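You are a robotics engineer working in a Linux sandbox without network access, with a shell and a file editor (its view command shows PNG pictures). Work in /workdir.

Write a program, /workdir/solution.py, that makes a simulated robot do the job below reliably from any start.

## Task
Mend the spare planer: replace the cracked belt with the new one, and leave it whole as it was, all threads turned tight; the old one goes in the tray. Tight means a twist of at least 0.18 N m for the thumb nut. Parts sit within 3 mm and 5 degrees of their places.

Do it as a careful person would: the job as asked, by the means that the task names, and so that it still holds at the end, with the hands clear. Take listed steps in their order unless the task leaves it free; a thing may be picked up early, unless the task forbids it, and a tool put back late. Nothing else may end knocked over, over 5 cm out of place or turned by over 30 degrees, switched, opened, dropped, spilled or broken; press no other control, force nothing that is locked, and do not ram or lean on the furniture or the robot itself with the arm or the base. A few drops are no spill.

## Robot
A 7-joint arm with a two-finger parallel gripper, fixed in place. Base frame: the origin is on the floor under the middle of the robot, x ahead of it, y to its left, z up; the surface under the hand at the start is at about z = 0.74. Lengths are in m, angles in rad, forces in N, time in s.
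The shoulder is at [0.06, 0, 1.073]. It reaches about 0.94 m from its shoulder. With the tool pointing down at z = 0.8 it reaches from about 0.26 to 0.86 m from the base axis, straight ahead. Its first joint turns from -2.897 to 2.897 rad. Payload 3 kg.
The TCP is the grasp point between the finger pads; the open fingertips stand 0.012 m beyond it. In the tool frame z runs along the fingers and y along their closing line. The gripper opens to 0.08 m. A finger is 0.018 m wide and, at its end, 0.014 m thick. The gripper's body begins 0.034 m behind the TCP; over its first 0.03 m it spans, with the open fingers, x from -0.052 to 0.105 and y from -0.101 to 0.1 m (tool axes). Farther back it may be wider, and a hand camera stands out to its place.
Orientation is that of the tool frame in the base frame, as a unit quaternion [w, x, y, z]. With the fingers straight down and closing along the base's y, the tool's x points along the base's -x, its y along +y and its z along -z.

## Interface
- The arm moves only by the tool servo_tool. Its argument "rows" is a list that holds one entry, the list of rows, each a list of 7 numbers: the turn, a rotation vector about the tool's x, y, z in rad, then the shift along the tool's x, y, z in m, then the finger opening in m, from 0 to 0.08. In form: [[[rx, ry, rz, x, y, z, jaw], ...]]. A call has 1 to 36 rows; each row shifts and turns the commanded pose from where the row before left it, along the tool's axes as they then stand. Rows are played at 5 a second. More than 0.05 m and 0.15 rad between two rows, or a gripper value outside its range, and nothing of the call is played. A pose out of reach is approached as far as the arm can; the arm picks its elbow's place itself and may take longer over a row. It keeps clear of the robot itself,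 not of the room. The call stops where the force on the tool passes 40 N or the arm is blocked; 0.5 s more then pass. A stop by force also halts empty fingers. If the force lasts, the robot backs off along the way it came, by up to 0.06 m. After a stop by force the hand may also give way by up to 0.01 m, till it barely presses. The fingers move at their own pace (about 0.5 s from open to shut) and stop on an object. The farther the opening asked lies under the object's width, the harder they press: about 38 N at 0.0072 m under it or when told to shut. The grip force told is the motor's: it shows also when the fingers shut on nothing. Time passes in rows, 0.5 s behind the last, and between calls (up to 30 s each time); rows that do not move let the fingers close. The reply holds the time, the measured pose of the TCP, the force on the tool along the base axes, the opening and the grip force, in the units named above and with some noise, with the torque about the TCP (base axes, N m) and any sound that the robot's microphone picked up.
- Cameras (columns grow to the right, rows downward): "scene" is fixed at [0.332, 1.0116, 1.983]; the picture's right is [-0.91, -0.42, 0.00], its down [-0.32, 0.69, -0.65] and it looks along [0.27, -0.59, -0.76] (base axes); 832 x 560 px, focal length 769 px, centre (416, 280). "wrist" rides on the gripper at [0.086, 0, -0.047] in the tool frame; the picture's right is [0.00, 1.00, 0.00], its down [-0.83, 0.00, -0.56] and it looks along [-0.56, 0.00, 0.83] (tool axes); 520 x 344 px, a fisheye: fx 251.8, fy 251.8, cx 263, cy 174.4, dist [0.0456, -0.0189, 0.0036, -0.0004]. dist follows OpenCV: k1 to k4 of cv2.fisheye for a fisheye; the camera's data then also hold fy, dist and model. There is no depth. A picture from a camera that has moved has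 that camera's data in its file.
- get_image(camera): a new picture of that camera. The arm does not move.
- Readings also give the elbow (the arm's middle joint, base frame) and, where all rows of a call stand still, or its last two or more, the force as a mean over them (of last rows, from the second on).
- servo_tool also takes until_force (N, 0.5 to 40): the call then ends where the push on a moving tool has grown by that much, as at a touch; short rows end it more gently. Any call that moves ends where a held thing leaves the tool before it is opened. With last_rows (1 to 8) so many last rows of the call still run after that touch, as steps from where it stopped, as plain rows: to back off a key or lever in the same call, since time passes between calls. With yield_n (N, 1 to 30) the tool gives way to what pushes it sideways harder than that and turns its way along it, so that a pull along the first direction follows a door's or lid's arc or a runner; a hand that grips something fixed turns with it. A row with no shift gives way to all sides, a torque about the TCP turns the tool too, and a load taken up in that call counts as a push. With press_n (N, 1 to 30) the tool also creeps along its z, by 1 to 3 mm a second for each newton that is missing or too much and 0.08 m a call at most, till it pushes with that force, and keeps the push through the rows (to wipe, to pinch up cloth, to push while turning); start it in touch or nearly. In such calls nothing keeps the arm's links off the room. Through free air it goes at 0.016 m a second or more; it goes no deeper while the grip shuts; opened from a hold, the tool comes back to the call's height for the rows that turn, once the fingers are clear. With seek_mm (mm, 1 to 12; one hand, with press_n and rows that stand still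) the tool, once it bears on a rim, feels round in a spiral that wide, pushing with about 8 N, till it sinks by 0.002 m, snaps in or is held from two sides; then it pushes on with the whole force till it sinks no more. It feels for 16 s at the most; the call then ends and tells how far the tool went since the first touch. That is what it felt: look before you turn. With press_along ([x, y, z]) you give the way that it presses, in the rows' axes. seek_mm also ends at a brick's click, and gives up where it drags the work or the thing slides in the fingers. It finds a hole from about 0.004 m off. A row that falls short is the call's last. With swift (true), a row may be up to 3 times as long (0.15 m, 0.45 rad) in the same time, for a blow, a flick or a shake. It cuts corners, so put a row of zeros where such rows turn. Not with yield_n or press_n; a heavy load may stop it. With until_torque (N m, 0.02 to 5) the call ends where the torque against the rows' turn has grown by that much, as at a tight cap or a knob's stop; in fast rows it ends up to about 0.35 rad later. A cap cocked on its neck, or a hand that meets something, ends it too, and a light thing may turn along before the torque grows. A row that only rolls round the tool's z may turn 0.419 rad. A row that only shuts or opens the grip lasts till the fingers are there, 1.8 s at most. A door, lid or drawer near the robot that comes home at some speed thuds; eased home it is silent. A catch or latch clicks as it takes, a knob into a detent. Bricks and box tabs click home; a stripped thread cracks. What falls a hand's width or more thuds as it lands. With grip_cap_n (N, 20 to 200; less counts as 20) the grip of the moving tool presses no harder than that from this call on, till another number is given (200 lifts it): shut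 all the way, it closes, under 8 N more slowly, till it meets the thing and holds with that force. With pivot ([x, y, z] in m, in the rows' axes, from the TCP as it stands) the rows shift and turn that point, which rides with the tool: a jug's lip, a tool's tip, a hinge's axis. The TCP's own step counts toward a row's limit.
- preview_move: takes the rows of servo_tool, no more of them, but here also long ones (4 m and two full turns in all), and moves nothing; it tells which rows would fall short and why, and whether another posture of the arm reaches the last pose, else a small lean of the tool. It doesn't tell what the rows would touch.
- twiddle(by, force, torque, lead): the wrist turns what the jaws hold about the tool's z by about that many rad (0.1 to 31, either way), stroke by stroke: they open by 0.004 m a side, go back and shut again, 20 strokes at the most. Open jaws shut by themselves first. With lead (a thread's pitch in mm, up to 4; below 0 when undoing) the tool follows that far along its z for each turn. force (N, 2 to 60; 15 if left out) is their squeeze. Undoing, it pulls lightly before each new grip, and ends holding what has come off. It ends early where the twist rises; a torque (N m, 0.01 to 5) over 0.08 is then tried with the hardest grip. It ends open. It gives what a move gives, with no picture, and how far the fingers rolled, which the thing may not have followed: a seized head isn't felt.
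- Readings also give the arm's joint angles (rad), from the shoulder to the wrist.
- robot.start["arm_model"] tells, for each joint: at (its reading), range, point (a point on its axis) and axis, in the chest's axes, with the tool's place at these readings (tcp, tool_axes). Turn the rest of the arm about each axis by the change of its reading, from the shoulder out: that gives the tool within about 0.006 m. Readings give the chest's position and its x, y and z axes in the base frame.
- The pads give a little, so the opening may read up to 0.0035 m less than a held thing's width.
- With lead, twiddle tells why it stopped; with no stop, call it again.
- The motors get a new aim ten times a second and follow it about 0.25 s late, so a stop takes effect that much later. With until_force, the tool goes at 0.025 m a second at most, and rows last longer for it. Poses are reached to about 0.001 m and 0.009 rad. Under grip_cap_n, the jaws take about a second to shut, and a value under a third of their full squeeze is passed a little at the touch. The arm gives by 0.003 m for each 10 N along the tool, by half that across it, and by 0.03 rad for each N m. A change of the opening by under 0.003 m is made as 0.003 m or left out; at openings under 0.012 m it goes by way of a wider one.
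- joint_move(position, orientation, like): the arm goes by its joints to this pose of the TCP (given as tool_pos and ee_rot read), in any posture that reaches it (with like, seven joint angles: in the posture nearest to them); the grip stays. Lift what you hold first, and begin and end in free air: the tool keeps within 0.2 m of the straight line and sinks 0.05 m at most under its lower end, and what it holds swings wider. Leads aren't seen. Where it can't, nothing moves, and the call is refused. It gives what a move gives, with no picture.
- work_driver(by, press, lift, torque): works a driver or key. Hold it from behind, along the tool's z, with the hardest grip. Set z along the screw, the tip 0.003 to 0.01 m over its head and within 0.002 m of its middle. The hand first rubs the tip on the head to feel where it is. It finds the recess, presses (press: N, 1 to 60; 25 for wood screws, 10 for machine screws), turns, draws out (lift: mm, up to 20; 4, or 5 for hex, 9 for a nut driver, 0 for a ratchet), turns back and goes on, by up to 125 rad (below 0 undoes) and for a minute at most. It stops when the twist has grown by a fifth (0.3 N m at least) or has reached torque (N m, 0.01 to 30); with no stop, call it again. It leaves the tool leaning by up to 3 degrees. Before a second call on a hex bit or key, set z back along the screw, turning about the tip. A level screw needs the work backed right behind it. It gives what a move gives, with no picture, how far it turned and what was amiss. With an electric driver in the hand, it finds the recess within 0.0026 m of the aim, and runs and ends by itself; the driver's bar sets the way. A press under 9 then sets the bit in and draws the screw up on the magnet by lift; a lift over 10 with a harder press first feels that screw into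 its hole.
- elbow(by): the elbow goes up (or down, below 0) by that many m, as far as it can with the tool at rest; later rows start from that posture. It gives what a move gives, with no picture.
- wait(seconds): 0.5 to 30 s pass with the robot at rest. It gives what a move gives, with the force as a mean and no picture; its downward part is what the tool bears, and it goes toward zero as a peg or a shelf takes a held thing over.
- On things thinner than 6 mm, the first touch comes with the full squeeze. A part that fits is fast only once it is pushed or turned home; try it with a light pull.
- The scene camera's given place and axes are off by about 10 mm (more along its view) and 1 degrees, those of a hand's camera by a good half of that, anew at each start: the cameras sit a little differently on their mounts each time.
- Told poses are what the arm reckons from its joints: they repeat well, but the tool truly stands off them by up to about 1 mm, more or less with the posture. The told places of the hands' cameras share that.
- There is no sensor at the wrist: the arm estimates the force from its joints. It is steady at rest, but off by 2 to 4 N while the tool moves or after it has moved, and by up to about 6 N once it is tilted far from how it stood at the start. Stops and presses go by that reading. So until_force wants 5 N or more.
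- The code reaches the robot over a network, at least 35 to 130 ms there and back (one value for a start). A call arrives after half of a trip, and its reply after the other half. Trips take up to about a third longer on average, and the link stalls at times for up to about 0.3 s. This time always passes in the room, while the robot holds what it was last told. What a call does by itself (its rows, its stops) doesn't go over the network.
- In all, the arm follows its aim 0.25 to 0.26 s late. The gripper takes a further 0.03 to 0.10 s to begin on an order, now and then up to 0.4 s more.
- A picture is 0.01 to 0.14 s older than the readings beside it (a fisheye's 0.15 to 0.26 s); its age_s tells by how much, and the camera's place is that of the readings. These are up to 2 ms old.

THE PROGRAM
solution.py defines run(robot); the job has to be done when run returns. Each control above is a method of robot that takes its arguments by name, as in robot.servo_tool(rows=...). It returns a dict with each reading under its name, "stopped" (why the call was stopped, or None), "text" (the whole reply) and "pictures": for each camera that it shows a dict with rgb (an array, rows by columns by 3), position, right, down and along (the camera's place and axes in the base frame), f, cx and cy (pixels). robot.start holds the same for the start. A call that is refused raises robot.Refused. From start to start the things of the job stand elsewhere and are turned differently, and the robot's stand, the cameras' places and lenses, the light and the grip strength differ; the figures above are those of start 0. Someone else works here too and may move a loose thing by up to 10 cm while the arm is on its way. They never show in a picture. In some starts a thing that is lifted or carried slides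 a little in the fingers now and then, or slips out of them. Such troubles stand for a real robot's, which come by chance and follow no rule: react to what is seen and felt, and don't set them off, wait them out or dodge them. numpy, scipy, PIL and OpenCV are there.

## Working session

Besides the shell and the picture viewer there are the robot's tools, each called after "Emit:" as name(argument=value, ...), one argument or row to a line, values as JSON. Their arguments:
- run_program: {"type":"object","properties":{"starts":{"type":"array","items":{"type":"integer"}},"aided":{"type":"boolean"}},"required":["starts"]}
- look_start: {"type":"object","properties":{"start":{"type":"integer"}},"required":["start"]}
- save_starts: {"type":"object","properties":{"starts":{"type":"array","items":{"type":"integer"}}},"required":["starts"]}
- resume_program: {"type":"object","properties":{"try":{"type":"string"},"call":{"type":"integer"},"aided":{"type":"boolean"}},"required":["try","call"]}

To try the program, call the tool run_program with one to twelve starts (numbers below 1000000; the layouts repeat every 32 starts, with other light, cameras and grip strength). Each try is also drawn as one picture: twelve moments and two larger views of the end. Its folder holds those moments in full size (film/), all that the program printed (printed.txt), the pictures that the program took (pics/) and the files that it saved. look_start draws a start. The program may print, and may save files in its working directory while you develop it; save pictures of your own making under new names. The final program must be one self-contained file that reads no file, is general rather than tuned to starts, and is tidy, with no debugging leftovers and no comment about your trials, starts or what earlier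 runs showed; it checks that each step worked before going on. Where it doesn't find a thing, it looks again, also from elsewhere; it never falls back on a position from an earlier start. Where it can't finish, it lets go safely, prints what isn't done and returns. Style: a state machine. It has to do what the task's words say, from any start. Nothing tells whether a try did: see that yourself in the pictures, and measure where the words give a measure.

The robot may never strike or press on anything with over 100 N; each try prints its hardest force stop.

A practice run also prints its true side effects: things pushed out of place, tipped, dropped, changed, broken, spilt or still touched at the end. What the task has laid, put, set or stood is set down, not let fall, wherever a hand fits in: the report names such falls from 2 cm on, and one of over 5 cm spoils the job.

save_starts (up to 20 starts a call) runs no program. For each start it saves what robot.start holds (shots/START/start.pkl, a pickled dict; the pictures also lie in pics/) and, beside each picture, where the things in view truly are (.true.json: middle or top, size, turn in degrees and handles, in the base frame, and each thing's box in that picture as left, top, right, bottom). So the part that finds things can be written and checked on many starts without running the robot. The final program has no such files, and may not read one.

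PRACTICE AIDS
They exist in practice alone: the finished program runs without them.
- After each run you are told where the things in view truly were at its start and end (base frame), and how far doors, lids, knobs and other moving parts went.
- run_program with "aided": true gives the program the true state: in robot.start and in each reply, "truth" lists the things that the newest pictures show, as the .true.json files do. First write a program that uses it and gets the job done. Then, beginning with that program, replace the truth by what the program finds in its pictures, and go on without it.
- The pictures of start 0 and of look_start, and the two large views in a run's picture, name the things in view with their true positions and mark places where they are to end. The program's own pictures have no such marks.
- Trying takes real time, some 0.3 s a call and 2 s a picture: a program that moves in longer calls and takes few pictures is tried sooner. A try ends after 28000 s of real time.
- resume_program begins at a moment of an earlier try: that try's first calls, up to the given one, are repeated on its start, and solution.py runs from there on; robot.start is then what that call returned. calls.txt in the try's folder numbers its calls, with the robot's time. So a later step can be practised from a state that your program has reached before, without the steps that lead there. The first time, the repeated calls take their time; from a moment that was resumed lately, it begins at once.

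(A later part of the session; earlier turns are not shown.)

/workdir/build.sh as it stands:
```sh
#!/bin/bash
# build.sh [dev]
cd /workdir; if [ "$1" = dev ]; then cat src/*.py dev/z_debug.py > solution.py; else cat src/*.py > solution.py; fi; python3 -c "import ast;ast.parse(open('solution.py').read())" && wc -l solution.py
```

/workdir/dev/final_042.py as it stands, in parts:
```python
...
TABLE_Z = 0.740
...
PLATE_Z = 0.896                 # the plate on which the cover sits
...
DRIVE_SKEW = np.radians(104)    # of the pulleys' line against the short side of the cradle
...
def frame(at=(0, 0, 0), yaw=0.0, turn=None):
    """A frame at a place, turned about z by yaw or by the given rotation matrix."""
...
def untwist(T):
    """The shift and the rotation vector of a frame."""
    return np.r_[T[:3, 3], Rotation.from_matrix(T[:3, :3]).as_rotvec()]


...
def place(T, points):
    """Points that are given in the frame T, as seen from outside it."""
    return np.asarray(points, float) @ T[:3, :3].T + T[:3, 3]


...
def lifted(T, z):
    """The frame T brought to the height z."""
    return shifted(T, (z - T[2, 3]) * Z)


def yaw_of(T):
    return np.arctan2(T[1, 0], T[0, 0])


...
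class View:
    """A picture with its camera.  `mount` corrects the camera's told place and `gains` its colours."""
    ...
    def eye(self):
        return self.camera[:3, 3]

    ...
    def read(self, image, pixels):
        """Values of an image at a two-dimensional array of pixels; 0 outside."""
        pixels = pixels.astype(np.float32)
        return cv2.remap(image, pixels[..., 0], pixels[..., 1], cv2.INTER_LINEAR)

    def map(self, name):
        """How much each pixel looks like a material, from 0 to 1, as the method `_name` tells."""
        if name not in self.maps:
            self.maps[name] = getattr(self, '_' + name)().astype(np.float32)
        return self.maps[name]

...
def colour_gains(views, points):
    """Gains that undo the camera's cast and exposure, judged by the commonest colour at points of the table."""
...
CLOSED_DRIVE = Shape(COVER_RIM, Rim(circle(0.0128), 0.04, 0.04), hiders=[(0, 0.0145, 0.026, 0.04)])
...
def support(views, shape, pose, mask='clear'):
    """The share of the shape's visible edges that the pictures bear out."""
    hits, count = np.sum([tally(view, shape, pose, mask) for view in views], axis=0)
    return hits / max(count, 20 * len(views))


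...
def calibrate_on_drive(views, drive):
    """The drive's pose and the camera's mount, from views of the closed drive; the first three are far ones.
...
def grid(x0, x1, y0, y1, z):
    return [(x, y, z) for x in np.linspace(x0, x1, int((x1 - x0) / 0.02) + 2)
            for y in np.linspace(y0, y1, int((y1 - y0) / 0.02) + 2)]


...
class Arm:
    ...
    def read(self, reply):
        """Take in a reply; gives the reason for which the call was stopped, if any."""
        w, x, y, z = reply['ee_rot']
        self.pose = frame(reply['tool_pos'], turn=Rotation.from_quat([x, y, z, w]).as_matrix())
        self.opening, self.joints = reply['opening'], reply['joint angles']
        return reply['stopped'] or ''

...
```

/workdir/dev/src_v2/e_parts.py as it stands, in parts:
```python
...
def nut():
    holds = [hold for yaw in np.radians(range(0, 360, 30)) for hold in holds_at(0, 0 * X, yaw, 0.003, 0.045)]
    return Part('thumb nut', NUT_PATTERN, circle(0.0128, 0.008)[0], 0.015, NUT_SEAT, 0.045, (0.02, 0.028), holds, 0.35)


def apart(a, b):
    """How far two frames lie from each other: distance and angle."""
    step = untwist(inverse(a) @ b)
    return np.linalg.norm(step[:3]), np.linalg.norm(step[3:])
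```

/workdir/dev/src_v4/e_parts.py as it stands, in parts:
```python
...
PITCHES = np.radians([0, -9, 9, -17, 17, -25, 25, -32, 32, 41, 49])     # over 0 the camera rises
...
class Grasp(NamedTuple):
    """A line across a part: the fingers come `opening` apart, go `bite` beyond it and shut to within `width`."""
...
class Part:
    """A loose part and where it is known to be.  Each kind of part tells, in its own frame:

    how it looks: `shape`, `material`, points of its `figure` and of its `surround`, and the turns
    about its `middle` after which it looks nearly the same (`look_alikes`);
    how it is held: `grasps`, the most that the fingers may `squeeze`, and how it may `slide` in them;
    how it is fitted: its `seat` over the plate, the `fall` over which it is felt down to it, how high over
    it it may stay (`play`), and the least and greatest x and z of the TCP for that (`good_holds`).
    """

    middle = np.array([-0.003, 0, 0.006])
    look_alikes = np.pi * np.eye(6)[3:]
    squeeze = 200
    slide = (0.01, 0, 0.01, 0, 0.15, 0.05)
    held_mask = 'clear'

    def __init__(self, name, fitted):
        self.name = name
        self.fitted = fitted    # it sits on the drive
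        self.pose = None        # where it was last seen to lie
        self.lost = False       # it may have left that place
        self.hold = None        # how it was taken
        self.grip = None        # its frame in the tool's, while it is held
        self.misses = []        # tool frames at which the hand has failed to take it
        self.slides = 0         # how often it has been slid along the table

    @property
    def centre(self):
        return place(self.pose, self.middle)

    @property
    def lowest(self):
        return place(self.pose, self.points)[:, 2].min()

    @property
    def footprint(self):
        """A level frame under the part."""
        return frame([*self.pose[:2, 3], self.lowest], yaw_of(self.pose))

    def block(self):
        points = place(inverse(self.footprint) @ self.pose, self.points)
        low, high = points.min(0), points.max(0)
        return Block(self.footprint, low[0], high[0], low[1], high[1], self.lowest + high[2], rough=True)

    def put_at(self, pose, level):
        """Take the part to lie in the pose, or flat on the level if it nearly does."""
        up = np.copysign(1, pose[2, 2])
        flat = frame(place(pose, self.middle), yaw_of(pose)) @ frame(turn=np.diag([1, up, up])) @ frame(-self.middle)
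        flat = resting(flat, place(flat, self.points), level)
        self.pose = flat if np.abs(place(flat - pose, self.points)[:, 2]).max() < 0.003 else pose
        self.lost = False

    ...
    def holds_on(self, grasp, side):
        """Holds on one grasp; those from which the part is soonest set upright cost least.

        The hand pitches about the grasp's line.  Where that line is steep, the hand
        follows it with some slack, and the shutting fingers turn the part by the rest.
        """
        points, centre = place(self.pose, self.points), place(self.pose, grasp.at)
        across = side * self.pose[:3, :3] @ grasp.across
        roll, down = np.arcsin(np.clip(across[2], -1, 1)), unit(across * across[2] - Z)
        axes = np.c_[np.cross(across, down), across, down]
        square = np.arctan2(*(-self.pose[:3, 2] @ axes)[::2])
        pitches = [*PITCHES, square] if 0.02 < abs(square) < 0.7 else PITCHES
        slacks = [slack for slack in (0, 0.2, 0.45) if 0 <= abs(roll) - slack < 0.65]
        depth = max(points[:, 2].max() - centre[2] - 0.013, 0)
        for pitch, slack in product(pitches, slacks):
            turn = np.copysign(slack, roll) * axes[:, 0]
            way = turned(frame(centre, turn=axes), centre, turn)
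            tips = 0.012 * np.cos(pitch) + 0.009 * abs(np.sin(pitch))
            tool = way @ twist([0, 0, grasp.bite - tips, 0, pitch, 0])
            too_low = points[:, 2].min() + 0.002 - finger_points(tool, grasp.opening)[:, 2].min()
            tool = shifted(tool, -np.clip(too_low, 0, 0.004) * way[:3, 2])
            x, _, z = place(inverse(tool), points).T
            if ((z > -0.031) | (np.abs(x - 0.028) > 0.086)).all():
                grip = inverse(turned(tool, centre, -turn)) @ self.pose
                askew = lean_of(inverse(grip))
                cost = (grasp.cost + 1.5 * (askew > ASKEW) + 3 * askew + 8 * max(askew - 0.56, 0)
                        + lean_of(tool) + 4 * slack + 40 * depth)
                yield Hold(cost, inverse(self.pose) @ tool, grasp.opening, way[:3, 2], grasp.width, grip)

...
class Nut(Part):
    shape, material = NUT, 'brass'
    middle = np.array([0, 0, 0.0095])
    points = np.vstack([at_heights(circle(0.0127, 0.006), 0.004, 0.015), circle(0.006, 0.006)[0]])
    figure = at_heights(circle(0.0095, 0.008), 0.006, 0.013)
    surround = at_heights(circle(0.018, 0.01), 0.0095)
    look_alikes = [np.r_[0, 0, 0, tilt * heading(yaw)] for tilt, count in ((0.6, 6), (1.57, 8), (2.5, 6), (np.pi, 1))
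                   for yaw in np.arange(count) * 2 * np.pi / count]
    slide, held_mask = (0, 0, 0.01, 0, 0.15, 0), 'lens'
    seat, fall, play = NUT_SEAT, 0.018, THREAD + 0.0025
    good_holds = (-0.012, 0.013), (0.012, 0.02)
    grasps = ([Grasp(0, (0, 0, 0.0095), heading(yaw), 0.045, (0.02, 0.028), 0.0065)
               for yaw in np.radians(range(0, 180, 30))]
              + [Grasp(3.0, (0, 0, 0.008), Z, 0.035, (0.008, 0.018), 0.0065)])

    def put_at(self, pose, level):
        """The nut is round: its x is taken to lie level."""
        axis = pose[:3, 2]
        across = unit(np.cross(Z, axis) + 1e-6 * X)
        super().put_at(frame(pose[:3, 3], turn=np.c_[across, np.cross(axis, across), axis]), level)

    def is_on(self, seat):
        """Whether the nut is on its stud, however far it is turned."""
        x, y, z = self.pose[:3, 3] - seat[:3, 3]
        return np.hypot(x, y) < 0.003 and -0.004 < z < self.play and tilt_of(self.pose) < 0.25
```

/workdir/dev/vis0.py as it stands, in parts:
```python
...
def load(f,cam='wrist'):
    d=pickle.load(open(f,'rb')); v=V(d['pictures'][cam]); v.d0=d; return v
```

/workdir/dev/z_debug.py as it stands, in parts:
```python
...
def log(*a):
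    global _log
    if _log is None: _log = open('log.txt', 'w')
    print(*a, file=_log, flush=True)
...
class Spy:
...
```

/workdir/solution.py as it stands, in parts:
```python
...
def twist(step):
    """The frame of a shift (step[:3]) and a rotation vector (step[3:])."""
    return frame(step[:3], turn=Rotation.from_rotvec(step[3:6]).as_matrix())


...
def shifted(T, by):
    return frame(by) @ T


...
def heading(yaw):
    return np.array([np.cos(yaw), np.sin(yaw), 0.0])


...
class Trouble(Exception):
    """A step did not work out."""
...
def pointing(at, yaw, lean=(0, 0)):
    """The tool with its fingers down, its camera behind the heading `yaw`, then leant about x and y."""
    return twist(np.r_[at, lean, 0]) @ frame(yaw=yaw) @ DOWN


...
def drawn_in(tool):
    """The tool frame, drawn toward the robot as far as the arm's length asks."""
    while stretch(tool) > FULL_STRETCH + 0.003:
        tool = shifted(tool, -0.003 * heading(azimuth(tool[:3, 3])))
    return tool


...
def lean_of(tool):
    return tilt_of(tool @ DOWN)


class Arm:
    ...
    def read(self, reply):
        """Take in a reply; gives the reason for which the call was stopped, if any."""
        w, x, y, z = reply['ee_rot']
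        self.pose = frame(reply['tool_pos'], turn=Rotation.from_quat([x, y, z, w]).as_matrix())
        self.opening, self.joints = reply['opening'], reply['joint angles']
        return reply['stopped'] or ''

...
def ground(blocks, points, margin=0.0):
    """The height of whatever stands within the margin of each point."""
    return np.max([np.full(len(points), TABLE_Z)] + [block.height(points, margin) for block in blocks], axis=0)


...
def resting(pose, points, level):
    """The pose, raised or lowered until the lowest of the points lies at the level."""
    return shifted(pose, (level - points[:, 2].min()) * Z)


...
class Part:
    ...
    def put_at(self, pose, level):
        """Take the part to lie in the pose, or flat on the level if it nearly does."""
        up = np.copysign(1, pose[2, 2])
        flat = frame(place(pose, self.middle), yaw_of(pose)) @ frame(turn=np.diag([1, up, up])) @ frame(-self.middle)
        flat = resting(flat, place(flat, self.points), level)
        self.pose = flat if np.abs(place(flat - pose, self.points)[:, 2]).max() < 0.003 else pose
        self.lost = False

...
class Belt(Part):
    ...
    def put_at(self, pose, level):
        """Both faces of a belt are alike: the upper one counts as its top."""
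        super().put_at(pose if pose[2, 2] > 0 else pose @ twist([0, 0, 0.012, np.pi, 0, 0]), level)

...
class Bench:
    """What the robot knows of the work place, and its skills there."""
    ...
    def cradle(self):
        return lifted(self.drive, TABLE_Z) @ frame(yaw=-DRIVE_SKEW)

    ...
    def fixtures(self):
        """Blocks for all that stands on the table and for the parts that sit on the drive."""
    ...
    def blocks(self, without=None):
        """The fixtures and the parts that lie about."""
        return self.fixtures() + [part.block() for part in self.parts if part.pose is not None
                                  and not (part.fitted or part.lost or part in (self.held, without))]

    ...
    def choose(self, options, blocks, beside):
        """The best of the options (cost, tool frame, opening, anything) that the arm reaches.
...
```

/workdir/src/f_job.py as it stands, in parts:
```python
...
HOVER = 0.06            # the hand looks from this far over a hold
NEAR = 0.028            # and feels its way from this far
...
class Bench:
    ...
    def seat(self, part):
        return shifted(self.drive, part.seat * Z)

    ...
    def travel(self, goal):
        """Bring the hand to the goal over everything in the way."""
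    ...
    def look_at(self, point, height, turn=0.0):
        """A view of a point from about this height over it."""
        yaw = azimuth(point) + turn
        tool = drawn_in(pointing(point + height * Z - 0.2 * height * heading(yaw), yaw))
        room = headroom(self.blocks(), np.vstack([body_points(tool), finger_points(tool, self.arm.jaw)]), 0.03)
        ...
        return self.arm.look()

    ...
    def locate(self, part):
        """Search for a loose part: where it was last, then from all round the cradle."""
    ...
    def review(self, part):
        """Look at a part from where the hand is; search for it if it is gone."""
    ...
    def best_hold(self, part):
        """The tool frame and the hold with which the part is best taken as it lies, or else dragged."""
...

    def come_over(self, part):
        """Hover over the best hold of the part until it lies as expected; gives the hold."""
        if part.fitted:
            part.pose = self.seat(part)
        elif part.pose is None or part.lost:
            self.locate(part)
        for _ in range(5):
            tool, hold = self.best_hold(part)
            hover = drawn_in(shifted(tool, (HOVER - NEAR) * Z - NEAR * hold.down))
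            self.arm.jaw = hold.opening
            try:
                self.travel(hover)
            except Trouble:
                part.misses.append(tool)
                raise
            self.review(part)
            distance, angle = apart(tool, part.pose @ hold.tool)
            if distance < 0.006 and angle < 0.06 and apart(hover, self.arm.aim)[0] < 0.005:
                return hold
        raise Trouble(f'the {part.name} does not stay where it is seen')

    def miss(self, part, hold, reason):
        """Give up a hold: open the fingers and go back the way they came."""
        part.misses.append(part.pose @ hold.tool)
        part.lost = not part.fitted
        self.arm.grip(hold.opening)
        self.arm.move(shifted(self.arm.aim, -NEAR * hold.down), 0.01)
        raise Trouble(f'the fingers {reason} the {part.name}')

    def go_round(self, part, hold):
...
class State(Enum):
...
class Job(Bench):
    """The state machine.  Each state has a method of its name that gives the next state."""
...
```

```bash
cd /workdir && cat > dev/mk_state.py <<'EOF'
# mk_state.py RUN x y yaw_deg : mount, gains and drive from the pictures of a run without logs
import sys,json,glob,pickle,numpy as np
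from PIL import Image
exec(open('/workdir/dev/final_042.py').read())
run_=sys.argv[1]; x,y,yaw=map(float,sys.argv[2:5]); first=int(sys.argv[5])
fs=sorted(glob.glob(f'/workdir/runs/{run_}/pics/*_wrist.png'),key=lambda f:int(f.split('/')[-1].split('_')[0]))
def V(f):
    d=json.load(open(f[:-3]+'json')); d['rgb']=np.asarray(Image.open(f).convert('RGB')); return View(d)
for f in fs[:13]: print(f.split('/')[-1],V(f).eye.round(3))
views=[V(f) for f in fs[first:first+8]]
drive=frame([x,y,PLATE_Z],np.radians(yaw)); cradle=lifted(drive,TABLE_Z)@frame(yaw=-DRIVE_SKEW)
gains=colour_gains(views,place(cradle,grid(-0.26,-0.14,-0.16,0.16,0)))
for v in views: v.gains,v.maps=gains,{}
drive,mount=calibrate_on_drive(views,drive)
print(drive[:3,3],np.degrees(yaw_of(drive)),untwist(mount),[round(support([v],CLOSED_DRIVE,drive),2) for v in views])
pickle.dump(dict(drive=drive,mount=mount,gains=gains),open(f'/workdir/runs/{run_}/cal.pkl','wb'))
EOF
python3 dev/mk_state.py 042_start82 0.743 0.033 104 3
python3 - <<'EOF'
import cv2,numpy as np
ns=[285,288,291,296,301,333,374,381,422]
ims=[cv2.imread(f'/workdir/runs/042_start82/pics/{n}_wrist.png') for n in ns]
for n,i in zip(ns,ims): cv2.putText(i,str(n),(230,20),0,.7,(0,255,255),2)
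cv2.imwrite('/workdir/v/n82.png',np.vstack([np.hstack(ims[k:k+3]) for k in (0,3,6)]))
EOF
```

```text
000_wrist.png [ 0.3   -0.221  1.257]
004_wrist.png [0.629 0.074 1.174]
007_wrist.png [0.61  0.029 1.174]
011_wrist.png [0.63  0.009 1.139]
015_wrist.png [0.725 0.109 1.108]
019_wrist.png [ 0.742 -0.053  1.108]
023_wrist.png [0.808 0.028 1.039]
026_wrist.png [ 0.757 -0.029  1.019]
030_wrist.png [ 0.693 -0.038  1.038]
033_wrist.png [0.645 0.073 1.038]
037_wrist.png [0.727 0.1   1.019]
041_wrist.png [0.612 0.271 1.067]
045_wrist.png [0.78  0.189 0.987]
[0.74256758 0.03267183 0.896     ] 104.4491771262534 [-0.00294483 -0.00436714  0.00638023 -0.00053723  0.00400929 -0.01438913] [np.float64(0.89), np.float64(0.89), np.float64(0.95), np.float64(0.89), np.float64(0.92), np.float64(0.88), np.float64(0.91), np.float64(0.9)]
```

View /workdir/v/n82.png

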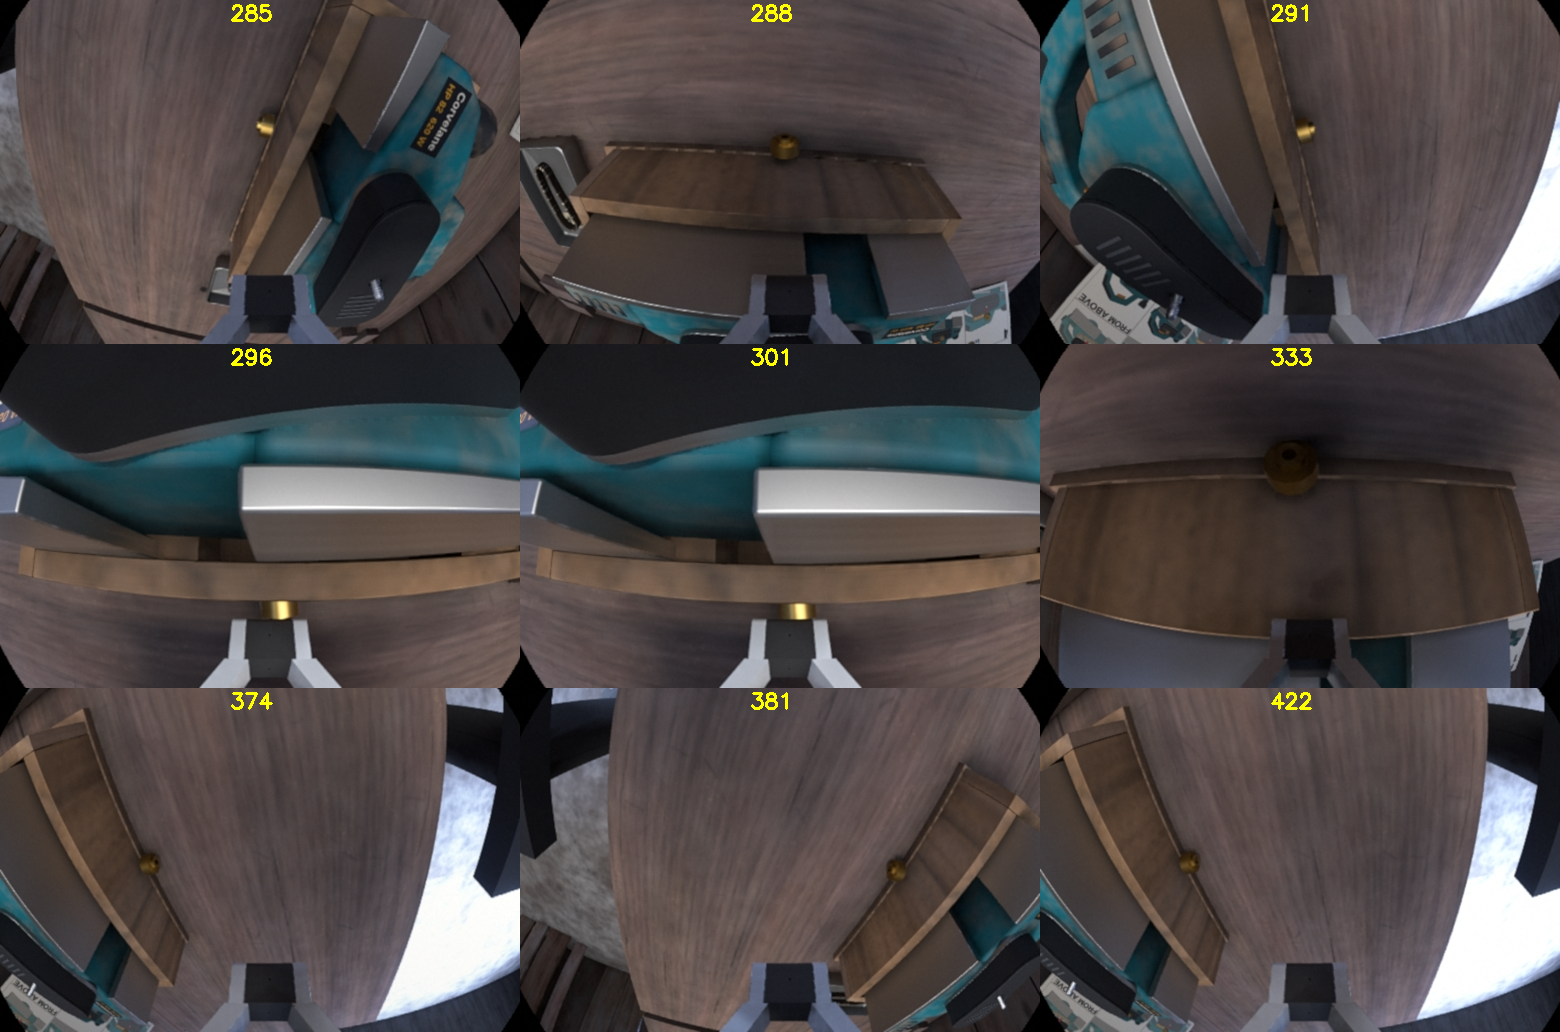

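```bash
cd /workdir && cp -r src dev/src_v5 && python3 - <<'EOF'
p='/workdir/src/e_parts.py'; s=open(p).read()
def sub(a,b):
    global s
    assert s.count(a)==1,a
    s=s.replace(a,b)
sub('''    how it is held: `grasps`, the most that the fingers may `squeeze`, and how it may `slide` in them;
''','''    how it is held: `grasps`, by what `setbacks` steeply pitched fingers may stay short of one, the most
    that they may `squeeze`, and how it may `slide` in them;
''')
sub('''    squeeze = 200
''','''    setbacks, squeeze = (), 200
''')
sub('''        pitches = [*PITCHES, square] if 0.02 < abs(square) < 0.7 else PITCHES
''','''        stances = [(pitch, 0.0) for pitch in [*PITCHES] + [square] * int(0.02 < abs(square) < 0.7)]
        stances += product(PITCHES[-2:], self.setbacks)
''')
sub('''        for pitch, slack in product(pitches, slacks):
''','''        for (pitch, setback), slack in product(stances, slacks):
''')
sub('''twist([0, 0, grasp.bite - tips, 0, pitch, 0])''','''twist([-setback, 0, grasp.bite + 0.4 * setback - tips, 0, pitch, 0])''')
sub('''+ lean_of(tool) + 4 * slack + 40 * depth)''','''+ lean_of(tool) + 4 * slack + 40 * depth + 250 * setback)''')
sub('''    slide, held_mask = (0, 0, 0.01, 0, 0.15, 0), 'lens'
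''','''    setbacks = (0.004, 0.007, 0.01, 0.013)      # so it is had from the foot of the cradle's wall
    slide, held_mask = (0, 0, 0.01, 0, 0.15, 0), 'lens'
''')
open(p,'w').write(s)
p='/workdir/src/f_job.py'; s=open(p).read()
old=s[s.index('    def come_over(self, part):'):s.index('    def miss(self, part, hold, reason):')]
new='''    def come_over(self, part):
        """Hover over the best hold of the part until it lies as expected; gives the hold.

        Where it is hidden from there, a search that finds it unmoved does as well.
        """
        if part.fitted:
            part.pose = self.seat(part)
        elif part.pose is None or part.lost:
            self.locate(part)
        confirmed = False
        for _ in range(5):
            tool, hold = self.best_hold(part)
            hover, centre = drawn_in(shifted(tool, (HOVER - NEAR) * Z - NEAR * hold.down)), part.centre
            self.arm.jaw = hold.opening
            try:
                self.travel(hover)
            except Trouble:
                part.misses.append(tool)
                raise
            if confirmed:
                return hold
            self.review(part)
            if apart(hover, self.arm.aim)[0] > 0.005:
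                confirmed = np.linalg.norm(part.centre - centre) < 0.003
            elif np.less(apart(tool, part.pose @ hold.tool), (0.006, 0.06)).all():
                return hold
        raise Trouble(f'the {part.name} does not stay where it is seen')

'''
s=s.replace(old,new)
open(p,'w').write(s)
EOF
cat > dev/resume_nut.py <<'EOF'
def run(robot):
    j = Job(Spy(robot)); c = pickle.load(open(CAL, 'rb'))
    j.drive, j.arm.mount, j.arm.gains = c['drive'], c['mount'], c['gains']
    j.tray = j.cradle @ frame([.025, -.293, 0]); j.card = j.cradle @ frame([.19, .34, 0])
    j.old_belt.fitted = False; j.new_belt.fitted = True; j.nut.fitted = False
    for p in (j.new_belt, j.cover): p.pose = j.seat(p)
    j.nut.pose = j.cradle @ frame([-.08, 0, 0]); j.nut.lost = True
    j.table_view = j.look_at(place(j.cradle, [-0.17, 0.0, 0]), 0.3)
    Job.survey = lambda self: State.TAKE_NUT
    try: j.run()
    except Exception:
        log(traceback.format_exc()); raise
EOF
(cat src/*.py dev/z_debug.py; echo "CAL='/workdir/runs/042_start82/cal.pkl'"; cat dev/resume_nut.py) > solution.py; python3 -c "import ast;ast.parse(open('solution.py').read())"
```

```text
(no output)
```

Emit:
resume_program(
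  try="042_start82",
  call=242,
  aided=true,
)

```text
start 82: the program ran to its end; ended at 926 s after 133 calls; force stops 0; side effects: none; picture: runs/043_start82/film.png
truly, at the start (base frame, m): belt middle [0.604, 0.151, 0.746], turned 79.0 degrees; belt cover middle [0.744, 0.03, 0.908], turned -76.0 degrees; thumb nut middle [0.743, 0.033, 0.928], turned -90.0 degrees; service scrap top [0.768, -0.26, 0.744], turned -88.0 degrees
truly, at the end (base frame, m): belt cover middle [0.744, 0.032, 0.908], turned -75.0 degrees; thumb nut middle [0.744, 0.035, 0.928], turned -138.0 degrees; cracked belt middle [0.772, -0.279, 0.75], turned 4.0 degrees; service scrap top [0.768, -0.26, 0.744], turned -88.0 degrees; spare planer middle [0.793, 0.018, 0.846], turned -89.0 degrees
Trouble in "take the thumb nut": the part has slipped out of the fingers
The planer has its new belt.
```

```bash
cd /workdir; grep -E "^(=|>|!)|grip_cap|stopped|until_force': [68]" runs/043_start82/log.txt | cut -c1-190; grep " pic " runs/043_start82/log.txt | sed -E "s/.*#([0-9]+) pic.*\('thumb nut', ([^)]*)\).*/\1 \2/" | awk '{k=$0; sub(/^[0-9]+ /,"",k); if(k!=p)print; p=k}' | cut -c1-80
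```

```text
=== take_nut (call 3, cpu 1)
> search_round ('thumb nut', 21, array([-80.,   0.]), '[667.6 35.2 752.1 yaw 95.7 tilt 91.8]', 0.75)
> locate ('thumb nut', '[667.6 35.2 752.1 yaw 96.2 tilt 91.8]', False, 'TRUTH off [0 0 0] tilt 90 in cradle [-68   4  12]')
> choose ('[664.2 34.9 755.9 yaw 186.2 lean [  5.3 -48.7]]', 0.463, 28.161731223406434)
> review ('thumb nut', '[667.3 35.3 752.1 yaw 94.7 tilt 91.8]', 0.6, 'TRUTH off [0 0 0] tilt 90 in cradle [-68   4  12]')
  #27 servo 8 {'until_force': 8} t=592.1 p=[0.6637, 0.0352, 0.7551] F=[-1.1, 0.0, 0.9] w=0.0451 q3=0.97 q7=-1.35
  #28 servo 1 {'grip_cap_n': 20} t=593.8 p=[0.664, 0.0353, 0.7553] F=[-1.0, 0.5, 0.8] w=0.0236 q3=0.97 q7=-1.35
  #29 servo 1 {'grip_cap_n': 200} t=594.7 p=[0.664, 0.0353, 0.7553] F=[-1.3, 0.8, 1.0] w=0.0232 q3=0.97 q7=-1.35
> choose ('[566.3 27.8 756.7 yaw 150.4 lean [-24.2 -42.6]]', 0.374, '')
  #35 servo 12 {'until_force': 20} t=611.8 p=[0.5812, 0.0288, 0.8086] F=[-1.0, -0.1, 0.9] w=0.0 q3=0.64 q7=-0.61 stopped in row 11: the held thing left the tool; the commanded pose is now th
=== take_nut (call 36, cpu 6)
> search_round ('thumb nut', 55, array([-150.,   -8.]), '[588.1 26.1 752.1 yaw 57.0 tilt 91.5]', 0.85)
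> locate ('thumb nut', '[588.1 26.1 752.1 yaw 68.2 tilt 91.5]', False, 'TRUTH off [0 0 0] tilt 90 in cradle [-148   -9   12]')
> choose ('[596.9 22.6 758.6 yaw -21.8 lean [3.3 8.4]]', 0.49, 13.020346287919502)
> review ('thumb nut', '[588.2 26.0 752.1 yaw 67.9 tilt 91.5]', 0.74, 'TRUTH off [0 0 0] tilt 90 in cradle [-148   -9   12]')
  #62 servo 7 {'until_force': 8} t=654.7 p=[0.5963, 0.0222, 0.7589] F=[0.3, -1.7, 1.5] w=0.0451 q3=0.16 q7=0.44
  #63 servo 1 {'grip_cap_n': 20} t=656.2 p=[0.5962, 0.0223, 0.7591] F=[0.0, -1.5, 1.5] w=0.0236 q3=0.16 q7=0.44
  #64 servo 1 {'grip_cap_n': 200} t=657.5 p=[0.5961, 0.0224, 0.7591] F=[-0.1, -1.3, 1.8] w=0.0232 q3=0.16 q7=0.44
> choose ('[573.8 23.6 758.2 yaw -29.6 lean [-15.8 -27.8]]', 0.385, '')
> inspect ('thumb nut', 'tool on part', '[0.0 6.1 9.2 yaw 270.0 lean [-79.7  -0. ]]', 'part', '[571.7 25.0 787.4 yaw 60.3 tilt 47.7]', 0.69)
> choose ('[573.9 23.5 757.2 yaw -29.6 lean [-15.8 -27.8]]', 0.386, '')
  #75 servo 6 {'until_force': 6} t=675.4 p=[0.5739, 0.0233, 0.7573] F=[-0.1, 0.1, 3.3] w=0.0232 q3=-0.40 q7=0.45 stopped in row 6: the force on the tool changed by as much as was asked; the 
> search_round ('thumb nut', 100, array([-165.,  -10.]), '[570.3 25.8 740.0 yaw -135.4 tilt 2.9]', 0.95)
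> locate ('thumb nut', '[570.0 26.2 740.0 yaw -148.9 tilt 0.0]', False, 'TRUTH off [-1  0  0] tilt 0 in cradle [-172   -5    7]')
> choose ('[570.0 26.2 755.0 yaw -28.9 lean [ 0. -0.]]', 0.437, 5.657105692723112e-06)
> review ('thumb nut', '[570.2 26.4 740.0 yaw -148.9 tilt 0.0]', 0.97, 'TRUTH off [-1  0  0] tilt 0 in cradle [-172   -5    7]')
  #106 servo 8 {'until_force': 8} t=725.8 p=[0.5705, 0.0262, 0.7554] F=[-1.5, -0.3, 1.5] w=0.0453 q3=-0.21 q7=0.31
  #107 servo 1 {'grip_cap_n': 20} t=727.4 p=[0.5705, 0.0262, 0.7555] F=[-1.4, -0.2, 1.4] w=0.0237 q3=-0.21 q7=0.30
  #108 servo 1 {'grip_cap_n': 200} t=728.2 p=[0.5705, 0.0262, 0.7555] F=[-1.5, -0.3, 1.4] w=0.0236 q3=-0.21 q7=0.30
=== start_nut (call 110, cpu 18)
> inspect ('thumb nut', 'tool on part', '[0.0 0.0 15.0 yaw 120.0 lean [ 0. -0.]]', 'part', '[743.2 33.0 958.5 yaw -119.8 tilt 0.4]', 0.23)
  #115 servo 10 {'until_force': 6} t=738.7 p=[0.7427, 0.0324, 0.9487] F=[-1.8, -0.5, 2.1] w=0.0236 q3=-0.28 q7=-0.06 stopped in row 6: the force on the tool changed by as much as was asked; 
  #116 servo 5 {'press_n': 6, 'seek_mm': 3} t=744.0 p=[0.7441, 0.0345, 0.9427] F=[-1.8, 0.0, 1.9] w=0.0236 q3=-0.27 q7=-0.06 the tool went since the first touch: [0.0011, 0.0019, -0.0064] st
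> put_on ('thumb nut', 6.7)
=== tighten_nut (call 116, cpu 18)
  #119 twidd  {'by': 31, 'force': 30, 'torque': 0.35, 'lead': 1.0} t=899.2 p=[0.7436, 0.0343, 0.9375] F=[-1.0, 0.6, 0.4] w=0.0367 q3=0.07 q7=-0.34 fingers rolled: 4.328 strokes: 4 stopped: t
> review_drive ('[743.1 35.2 896.0 yaw 105.7 tilt 0.0]', 0.91)
> is_seated ('thumb nut', True, '[743.2 35.2 921.3 yaw 104.4 tilt 0.0]', '[743.1 35.2 921.0 yaw 105.7 tilt 0.0]')
3 [0.675, 0.036, 0.752], -85.0, 90
39 [0.595, 0.023, 0.752], -113.0, 90
70 [0.577, 0.022, 0.792], -135.0, 49
81 [0.571, 0.026, 0.747], -142.0, 0
113 [0.743, 0.033, 0.965], -113.0, 1
126 [0.744, 0.035, 0.928], -138.0, 0
```

```bash
cd /workdir && ./build.sh && cat > dev/t_nutmap.py <<'EOF'
import pickle,sys,numpy as np
from multiprocessing import Pool
exec(open(sys.argv[1]).read())
class R:
    Refused=RuntimeError
    start=dict(tool_pos=[.35,-.28,1.17],ee_rot=[0,0,1,0],opening=.08,stopped=None,**{'joint angles':[0]*7})
def one(a):
    dx,(x,y,z),kind=a
    j=Job(R()); j.drive=frame([dx,.033,PLATE_Z],DRIVE_SKEW); j.arm.can_reach=lambda t:True
    j.tray=j.cradle@frame([.025,-.293,0]); j.card=j.cradle@frame([.19,.34,0])
    j.old_belt.fitted=False; n=j.nut; n.fitted=False; j.arm.aim=pointing([.6,0,1.],0)
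    turn={'flat':np.eye(4),'upside':twist([0,0,0,np.pi,0,0]),'rimX':twist([0,0,0,0,np.pi/2,0]),'rim-X':twist([0,0,0,0,-np.pi/2,0]),'rimY':twist([0,0,0,np.pi/2,0,0]),'rim45':frame(yaw=.8)@twist([0,0,0,0,np.pi/2,0])}[kind]
    pose=j.cradle@frame([x,y,0])@turn@frame(-n.middle); pose=resting(pose,place(pose,n.points),z)
    pts=place(pose,n.points)
    if ground(j.fixtures(),pts).max()>z+1e-4: return '   x'
    n.put_at(pose,z)
    try:
        tool,h=j.best_hold(n)
    except Trouble: return 'NONE'
    return 'drag' if h.width is None else '%4.0f'%h.cost
spots=[(x,0,.74) for x in (-.063,-.067,-.07,-.074,-.078,-.083,-.09,-.1)]+[(x,y,.74) for x in (-.03,.05,.12) for y in (.165,.175,.19,-.198,.21)]+[(x,y,.755) for x in (.05,.12) for y in (.142,)]
kinds=['flat','upside','rimX','rim-X','rimY','rim45']
with Pool(2) as p:
    for dx in (.693,.793):
        res=p.map(one,[(dx,s,k) for s in spots for k in kinds]); print('stud x',dx,kinds)
        for i,s in enumerate(spots): print(s,*res[6*i:6*i+6])
EOF
time python3 dev/t_nutmap.py solution.py
```

```text
2014 solution.py
stud x 0.693 ['flat', 'upside', 'rimX', 'rim-X', 'rimY', 'rim45']
(-0.063, 0, 0.74)    x    x   28    x    x    x
(-0.067, 0, 0.74)    x    x   27    8    x    x
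(-0.07, 0, 0.74)    9   25   28    9   21 drag
(-0.074, 0, 0.74)   10   24   27    8   21 drag
(-0.078, 0, 0.74)    8   23   26    7   19 drag
(-0.083, 0, 0.74)    4   23   21    6   18 drag
(-0.09, 0, 0.74)    4   23   21    6   18 drag
(-0.1, 0, 0.74)    3   23   20    6   18 drag
(-0.03, 0.165, 0.74)    9   24   20   20   26 drag
(-0.03, 0.175, 0.74)    7   23   18   18   25   21
(-0.03, 0.19, 0.74)    4   23   18   18   23   10
(-0.03, -0.198, 0.74) drag NONE drag   19    9 drag
(-0.03, 0.21, 0.74)    2   23   18    8   20    9
(0.05, 0.165, 0.74)    9   23   20   18   26 drag
(0.05, 0.175, 0.74)    7   26   18   20   25 drag
(0.05, 0.19, 0.74)    6   23   18   18   23 drag
(0.05, -0.198, 0.74) drag drag   18   18    9 drag
(0.05, 0.21, 0.74)    3   23   18   18   20   13
(0.12, 0.165, 0.74) drag drag drag drag drag drag
(0.12, 0.175, 0.74)    8   27 drag drag drag drag
(0.12, 0.19, 0.74)    3   23 drag drag drag   20
(0.12, -0.198, 0.74) NONE NONE NONE drag NONE NONE
(0.12, 0.21, 0.74)    3   23 drag drag drag   18
(0.05, 0.142, 0.755) NONE NONE NONE NONE NONE NONE
(0.12, 0.142, 0.755) NONE NONE NONE NONE NONE NONE
stud x 0.793 ['flat', 'upside', 'rimX', 'rim-X', 'rimY', 'rim45']
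(-0.063, 0, 0.74)    x    x   28    x    x    x
(-0.067, 0, 0.74)    x    x   27    8    x    x
(-0.07, 0, 0.74)    9   25   28    9   21 drag
(-0.074, 0, 0.74)   10   24   27    8   21 drag
(-0.078, 0, 0.74)    8   23   26    7   19 drag
(-0.083, 0, 0.74)    4   23   21    6   18 drag
(-0.09, 0, 0.74)    4   23   21    6   18 drag
(-0.1, 0, 0.74)    3   23   20    6   18 drag
(-0.03, 0.165, 0.74)   11 drag drag drag   28 drag
(-0.03, 0.175, 0.74)    9   24 drag drag   26   21
(-0.03, 0.19, 0.74)    4   23 drag drag   25   18
(-0.03, -0.198, 0.74) drag NONE drag drag drag drag
(-0.03, 0.21, 0.74)    2   23   18    8   20   18
(0.05, 0.165, 0.74) NONE NONE NONE NONE NONE NONE
(0.05, 0.175, 0.74) NONE NONE NONE NONE NONE NONE
(0.05, 0.19, 0.74) NONE NONE NONE NONE NONE NONE
(0.05, -0.198, 0.74) NONE NONE NONE NONE NONE NONE
(0.05, 0.21, 0.74) drag drag drag drag drag   20
(0.12, 0.165, 0.74) NONE NONE NONE NONE NONE NONE
(0.12, 0.175, 0.74) NONE NONE NONE NONE NONE NONE
(0.12, 0.19, 0.74) NONE NONE NONE NONE NONE NONE
(0.12, -0.198, 0.74) NONE NONE NONE NONE NONE NONE
(0.12, 0.21, 0.74) NONE NONE NONE NONE NONE NONE
(0.05, 0.142, 0.755) NONE NONE NONE NONE NONE NONE
(0.12, 0.142, 0.755) NONE NONE NONE NONE NONE NONE
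real	2m30.095s
user	4m16.878s
sys	0m0.162s
```

```bash
cd /workdir && python3 - <<'EOF'
p='/workdir/src/e_parts.py'; s=open(p).read()
old=s[s.index("    grasps = ([Grasp(0, (0, 0, 0.0095)"):s.index("    def put_at(self, pose, level):\n        \"\"\"The nut is round")]
new='''
    @property
    def grasps(self):
        """Across the rim or the faces; a nut that stands on its rim can also be taken aslant."""
        slants = np.radians([30, 60, 120, 150] if abs(self.pose[2, 2]) < 0.3 else [])
        return ([Grasp(0, (0, 0, 0.0095), heading(yaw), 0.045, (0.02, 0.028), 0.0065)
                 for yaw in np.radians(range(0, 180, 30))]
                + [Grasp(3.0, (0, 0, 0.008), Z, 0.035, (0.008, 0.018), 0.0065)]
                + [Grasp(25.0, (0, 0, 0.009), np.cos(slant) * X + np.sin(slant) * Z, 0.045, (0.008, 0.028), 0.0065)
                   for slant in slants])

'''
s=s.replace(old,new); open(p,'w').write(s)
EOF
./build.sh; sed -n '/^class Nut/,$p' src/e_parts.py; sed -i "s/^spots=.*/spots=[(x,0,.74) for x in (-.067,-.07,-.074,-.083,-.1,-.13)]/; s/^kinds=.*/kinds=['rim%d'%a for a in range(0,180,15)]/; s/res\[6\*i:6\*i+6\]/res[12*i:12*i+12]/; s/for dx in (.693,.793)/for dx in (.743,)/; s/^    turn=.*/    turn=frame(yaw=np.radians(int(kind[3:])))@twist([0,0,0,0,np.pi\/2,0])/" dev/t_nutmap.py; python3 dev/t_nutmap.py solution.py; sed -n '1,3p;274,280p' runs/043_start82/calls.txt
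(cat src/*.py dev/z_debug.py; echo "CAL='/workdir/runs/042_start82/cal.pkl'"; cat dev/resume_nut.py; cat <<'EOF'
_g = Nut.grasps.fget
_count = [0]
Nut.grasps = property(lambda s: ([g for g in _g(s) if g.cost > 20][SEL] if not _count[0] else []) or _g(s))
_p = PITCHES
_bh = Bench.best_hold
def _best(self, part):
    if _count[0]: return _bh(self, part)
    holds = [h for h in part.holds() if lean_of(part.pose @ h.tool) > .8 and (part.pose @ h.tool)[0, 2] > .2]
    return self.choose([(h.cost, part.pose @ h.tool, h.opening, h) for h in holds], self.blocks(without=part), [])
Bench.best_hold = _best
_so = Bench.shut_on
def _shut(self, part, hold):
    _so(self, part, hold); _count[0] += 1
Bench.shut_on = _shut
SEL = slice(0, 4, 3)
EOF
) > solution.py
```

```text
2021 solution.py
class Nut(Part):
    shape, material = NUT, 'brass'
    middle = np.array([0, 0, 0.0095])
    points = np.vstack([at_heights(circle(0.0127, 0.006), 0.004, 0.015), circle(0.006, 0.006)[0]])
    figure = at_heights(circle(0.0095, 0.008), 0.006, 0.013)
    surround = at_heights(circle(0.018, 0.01), 0.0095)
    look_alikes = [np.r_[0, 0, 0, tilt * heading(yaw)] for tilt, count in ((0.6, 6), (1.57, 8), (2.5, 6), (np.pi, 1))
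                   for yaw in np.arange(count) * 2 * np.pi / count]
    setbacks = (0.004, 0.007, 0.01, 0.013)      # so it is had from the foot of the cradle's wall
    slide, held_mask = (0, 0, 0.01, 0, 0.15, 0), 'lens'
    seat, fall, play = NUT_SEAT, 0.018, THREAD + 0.0025
    good_holds = (-0.012, 0.013), (0.012, 0.02)

    @property
    def grasps(self):
        """Across the rim or the faces; a nut that stands on its rim can also be taken aslant."""
        slants = np.radians([30, 60, 120, 150] if abs(self.pose[2, 2]) < 0.3 else [])
        return ([Grasp(0, (0, 0, 0.0095), heading(yaw), 0.045, (0.02, 0.028), 0.0065)
                 for yaw in np.radians(range(0, 180, 30))]
                + [Grasp(3.0, (0, 0, 0.008), Z, 0.035, (0.008, 0.018), 0.0065)]
                + [Grasp(25.0, (0, 0, 0.009), np.cos(slant) * X + np.sin(slant) * Z, 0.045, (0.008, 0.028), 0.0065)
                   for slant in slants])

    def put_at(self, pose, level):
        """The nut is round: its x is taken to lie level."""
        axis = pose[:3, 2]
        across = unit(np.cross(Z, axis) + 1e-6 * X)
        super().put_at(frame(pose[:3, 3], turn=np.c_[across, np.cross(axis, across), axis]), level)

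    def is_on(self, seat):
        """Whether the nut is on its stud, however far it is turned."""
        x, y, z = self.pose[:3, 3] - seat[:3, 3]
        return np.hypot(x, y) < 0.003 and -0.004 < z < self.play and tilt_of(self.pose) < 0.25
stud x 0.743 ['rim0', 'rim15', 'rim30', 'rim45', 'rim60', 'rim75', 'rim90', 'rim105', 'rim120', 'rim135', 'rim150', 'rim165']
(-0.067, 0, 0.74)   27 drag    x    x    x    x    x    x    x    x    x    x
(-0.07, 0, 0.74)   28   28   51   48    x    x   21    x    x   36   36    9
(-0.074, 0, 0.74)   27   26   50   47   47   21   21   21   38   34   35    7
(-0.083, 0, 0.74)   21   23   45   46   21   18   18   18   36   34    9    7
(-0.1, 0, 0.74)   20   20   44   43   19   18   18   18   32   32    6    6
(-0.13, 0, 0.74)   13   14   16   18   18   17   17   17   10    6    6    6
1 5.4 s servo_tool
2 6.5 s wait
3 6.5 s get_image
274 598.0 s preview_move
275 598.1 s preview_move
276 599.5 s elbow
277 611.8 s servo_tool
278 614.0 s servo_tool
279 618.8 s servo_tool
280 619.9 s wait
```

Emit:
resume_program(
  try="043_start82",
  call=278,
  aided=true,
)

```text
start 82: the program ran to its end; ended at 988 s after 136 calls; force stops 0; side effects: none; picture: runs/044_start82/film.png
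truly, at the start (base frame, m): belt middle [0.604, 0.151, 0.746], turned 79.0 degrees; belt cover middle [0.744, 0.03, 0.908], turned -76.0 degrees; thumb nut middle [0.743, 0.033, 0.928], turned -90.0 degrees; service scrap top [0.768, -0.26, 0.744], turned -88.0 degrees
truly, at the end (base frame, m): belt cover middle [0.744, 0.032, 0.908], turned -75.0 degrees; thumb nut middle [0.744, 0.034, 0.928], turned -77.0 degrees; cracked belt middle [0.772, -0.279, 0.75], turned 4.0 degrees; service scrap top [0.768, -0.26, 0.744], turned -88.0 degrees; spare planer middle [0.793, 0.018, 0.846], turned -89.0 degrees
The planer has its new belt.
```

```bash
cd /workdir; grep -E "^(=|>|!)|grip_cap|stopped|until_force': [68]" runs/044_start82/log.txt | cut -c1-170 | head -32; grep " pic " runs/044_start82/log.txt | sed -E "s/.*#([0-9]+) pic.*\('thumb nut', ([^)]*)\).*/\1 \2/" | awk '{k=$0; sub(/^[0-9]+ /,"",k); if(k!=p)print; p=k}' | cut -c1-80; ./build.sh
```

```text
=== take_nut (call 3, cpu 0)
> search_round ('thumb nut', 21, array([-80.,   0.]), '[568.5 26.2 752.0 yaw 60.4 tilt 92.5]', 0.85)
> locate ('thumb nut', '[568.5 26.2 752.0 yaw 60.5 tilt 92.5]', False, 'TRUTH off [0 0 0] tilt 90 in cradle [-168   -9   12]')
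> choose ('[576.5 21.8 759.8 yaw 121.1 lean [-42.7 -24.1]]', 0.418, 48.29767985791969)
> review ('thumb nut', '[568.2 26.5 752.0 yaw 60.1 tilt 92.5]', 0.52, 'TRUTH off [0 1 0] tilt 90 in cradle [-168   -9   12]')
  #27 servo 8 {'until_force': 8} t=661.1 p=[0.5768, 0.0215, 0.7601] F=[-1.0, 0.7, 2.0] w=0.0453 q3=0.36 q7=-0.48
  #28 servo 1 {'grip_cap_n': 20} t=662.7 p=[0.5761, 0.0219, 0.76] F=[-1.8, 0.1, 2.1] w=0.0255 q3=0.36 q7=-0.48
  #29 servo 1 {'grip_cap_n': 200} t=663.4 p=[0.5762, 0.0219, 0.76] F=[-1.6, 0.1, 2.1] w=0.0253 q3=0.36 q7=-0.48
> choose ('[574.8 58.1 769.3 yaw 106.0 lean [-20.8 -34.1]]', 0.382, '')
> inspect ('thumb nut', 'tool on part', '[0.2 8.2 8.7 yaw 375.5 lean [-112.5   69.9]]', 'part', '[568.5 66.2 802.2 yaw 57.2 tilt 92.6]', 0.24)
> choose ('[574.8 58.1 769.3 yaw 106.0 lean [-20.8 -34.1]]', 0.382, '')
  #39 servo 6 {'until_force': 6} t=674.9 p=[0.5754, 0.0586, 0.7684] F=[-0.7, 0.8, 2.4] w=0.0253 q3=0.39 q7=0.14
> search_round ('thumb nut', 60, array([-164.,   31.]), '[567.9 64.0 751.9 yaw -122.1 tilt 90.6]', 0.92)
> locate ('thumb nut', '[567.9 64.0 751.9 yaw 57.9 tilt 90.6]', False, 'TRUTH off [-1  0  0] tilt 90 in cradle [-167   29   12]')
> choose ('[575.9 58.9 759.4 yaw -32.1 lean [ 9.  14.4]]', 0.492, 11.445419986469076)
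> review ('thumb nut', '[567.9 64.2 751.9 yaw 58.0 tilt 90.6]', 0.78, 'TRUTH off [-1  0  0] tilt 90 in cradle [-167   29   12]')
  #67 servo 7 {'until_force': 8} t=721.5 p=[0.5765, 0.0589, 0.7594] F=[1.5, -0.3, 1.7] w=0.0453 q3=0.07 q7=0.46
  #68 servo 1 {'grip_cap_n': 20} t=723.1 p=[0.5765, 0.059, 0.7594] F=[1.2, -0.5, 1.8] w=0.0236 q3=0.07 q7=0.46
  #69 servo 1 {'grip_cap_n': 200} t=724.3 p=[0.5765, 0.0589, 0.7594] F=[1.1, -0.7, 2.0] w=0.0234 q3=0.07 q7=0.45
> choose ('[572.3 64.2 757.3 yaw -29.6 lean [-15.8 -27.8]]', 0.39, '')
> inspect ('thumb nut', 'tool on part', '[0.0 7.1 9.3 yaw 270.0 lean [-73.4   0. ]]', 'part', '[572.1 64.9 785.6 yaw 60.5 tilt 41.0]', 0.78)
> choose ('[572.6 64.1 756.8 yaw -29.6 lean [-15.8 -27.8]]', 0.39, '')
  #79 servo 6 {'until_force': 6} t=740.4 p=[0.5724, 0.0644, 0.7566] F=[0.6, -0.2, 5.1] w=0.0234 q3=-0.76 q7=1.22
> search_round ('thumb nut', 102, array([-165.,   30.]), '[570.2 66.8 740.0 yaw 152.9 tilt 3.7]', 0.98)
> locate ('thumb nut', '[570.1 66.2 740.0 yaw -12.9 tilt 0.0]', False, 'TRUTH off [-1  0  0] tilt 0 in cradle [-171   35    7]')
> choose ('[570.1 66.2 755.0 yaw -42.9 lean [ 0. -0.]]', 0.441, 5.657105692723112e-06)
> review ('thumb nut', '[570.2 66.0 740.0 yaw -12.9 tilt 0.0]', 0.99, 'TRUTH off [-1  0  0] tilt 0 in cradle [-171   35    7]')
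  #109 servo 8 {'until_force': 8} t=785.4 p=[0.5706, 0.0664, 0.7546] F=[-0.3, 0.0, 1.3] w=0.0454 q3=-0.22 q7=0.61
  #110 servo 1 {'grip_cap_n': 20} t=786.9 p=[0.5706, 0.0663, 0.7545] F=[-0.2, 0.2, 1.3] w=0.0252 q3=-0.22 q7=0.61
  #111 servo 1 {'grip_cap_n': 200} t=787.7 p=[0.5706, 0.0663, 0.7545] F=[-0.3, 0.0, 1.5] w=0.0249 q3=-0.22 q7=0.61
=== start_nut (call 113, cpu 15)
> inspect ('thumb nut', 'tool on part', '[0.0 -0.0 14.3 yaw -30.0 lean [-0.1 -0.2]]', 'part', '[741.4 32.6 960.3 yaw 30.3 tilt 0.2]', 0.53)
3 [0.575, 0.022, 0.752], -120.0, 90
35 [0.575, 0.061, 0.801], -122.0, 90
45 [0.575, 0.06, 0.752], -122.0, 90
75 [0.577, 0.062, 0.791], -102.0, 40
86 [0.571, 0.066, 0.747], -97.0, 0
116 [0.742, 0.033, 0.967], -54.0, 1
129 [0.744, 0.034, 0.928], -77.0, 0
2021 solution.py
```

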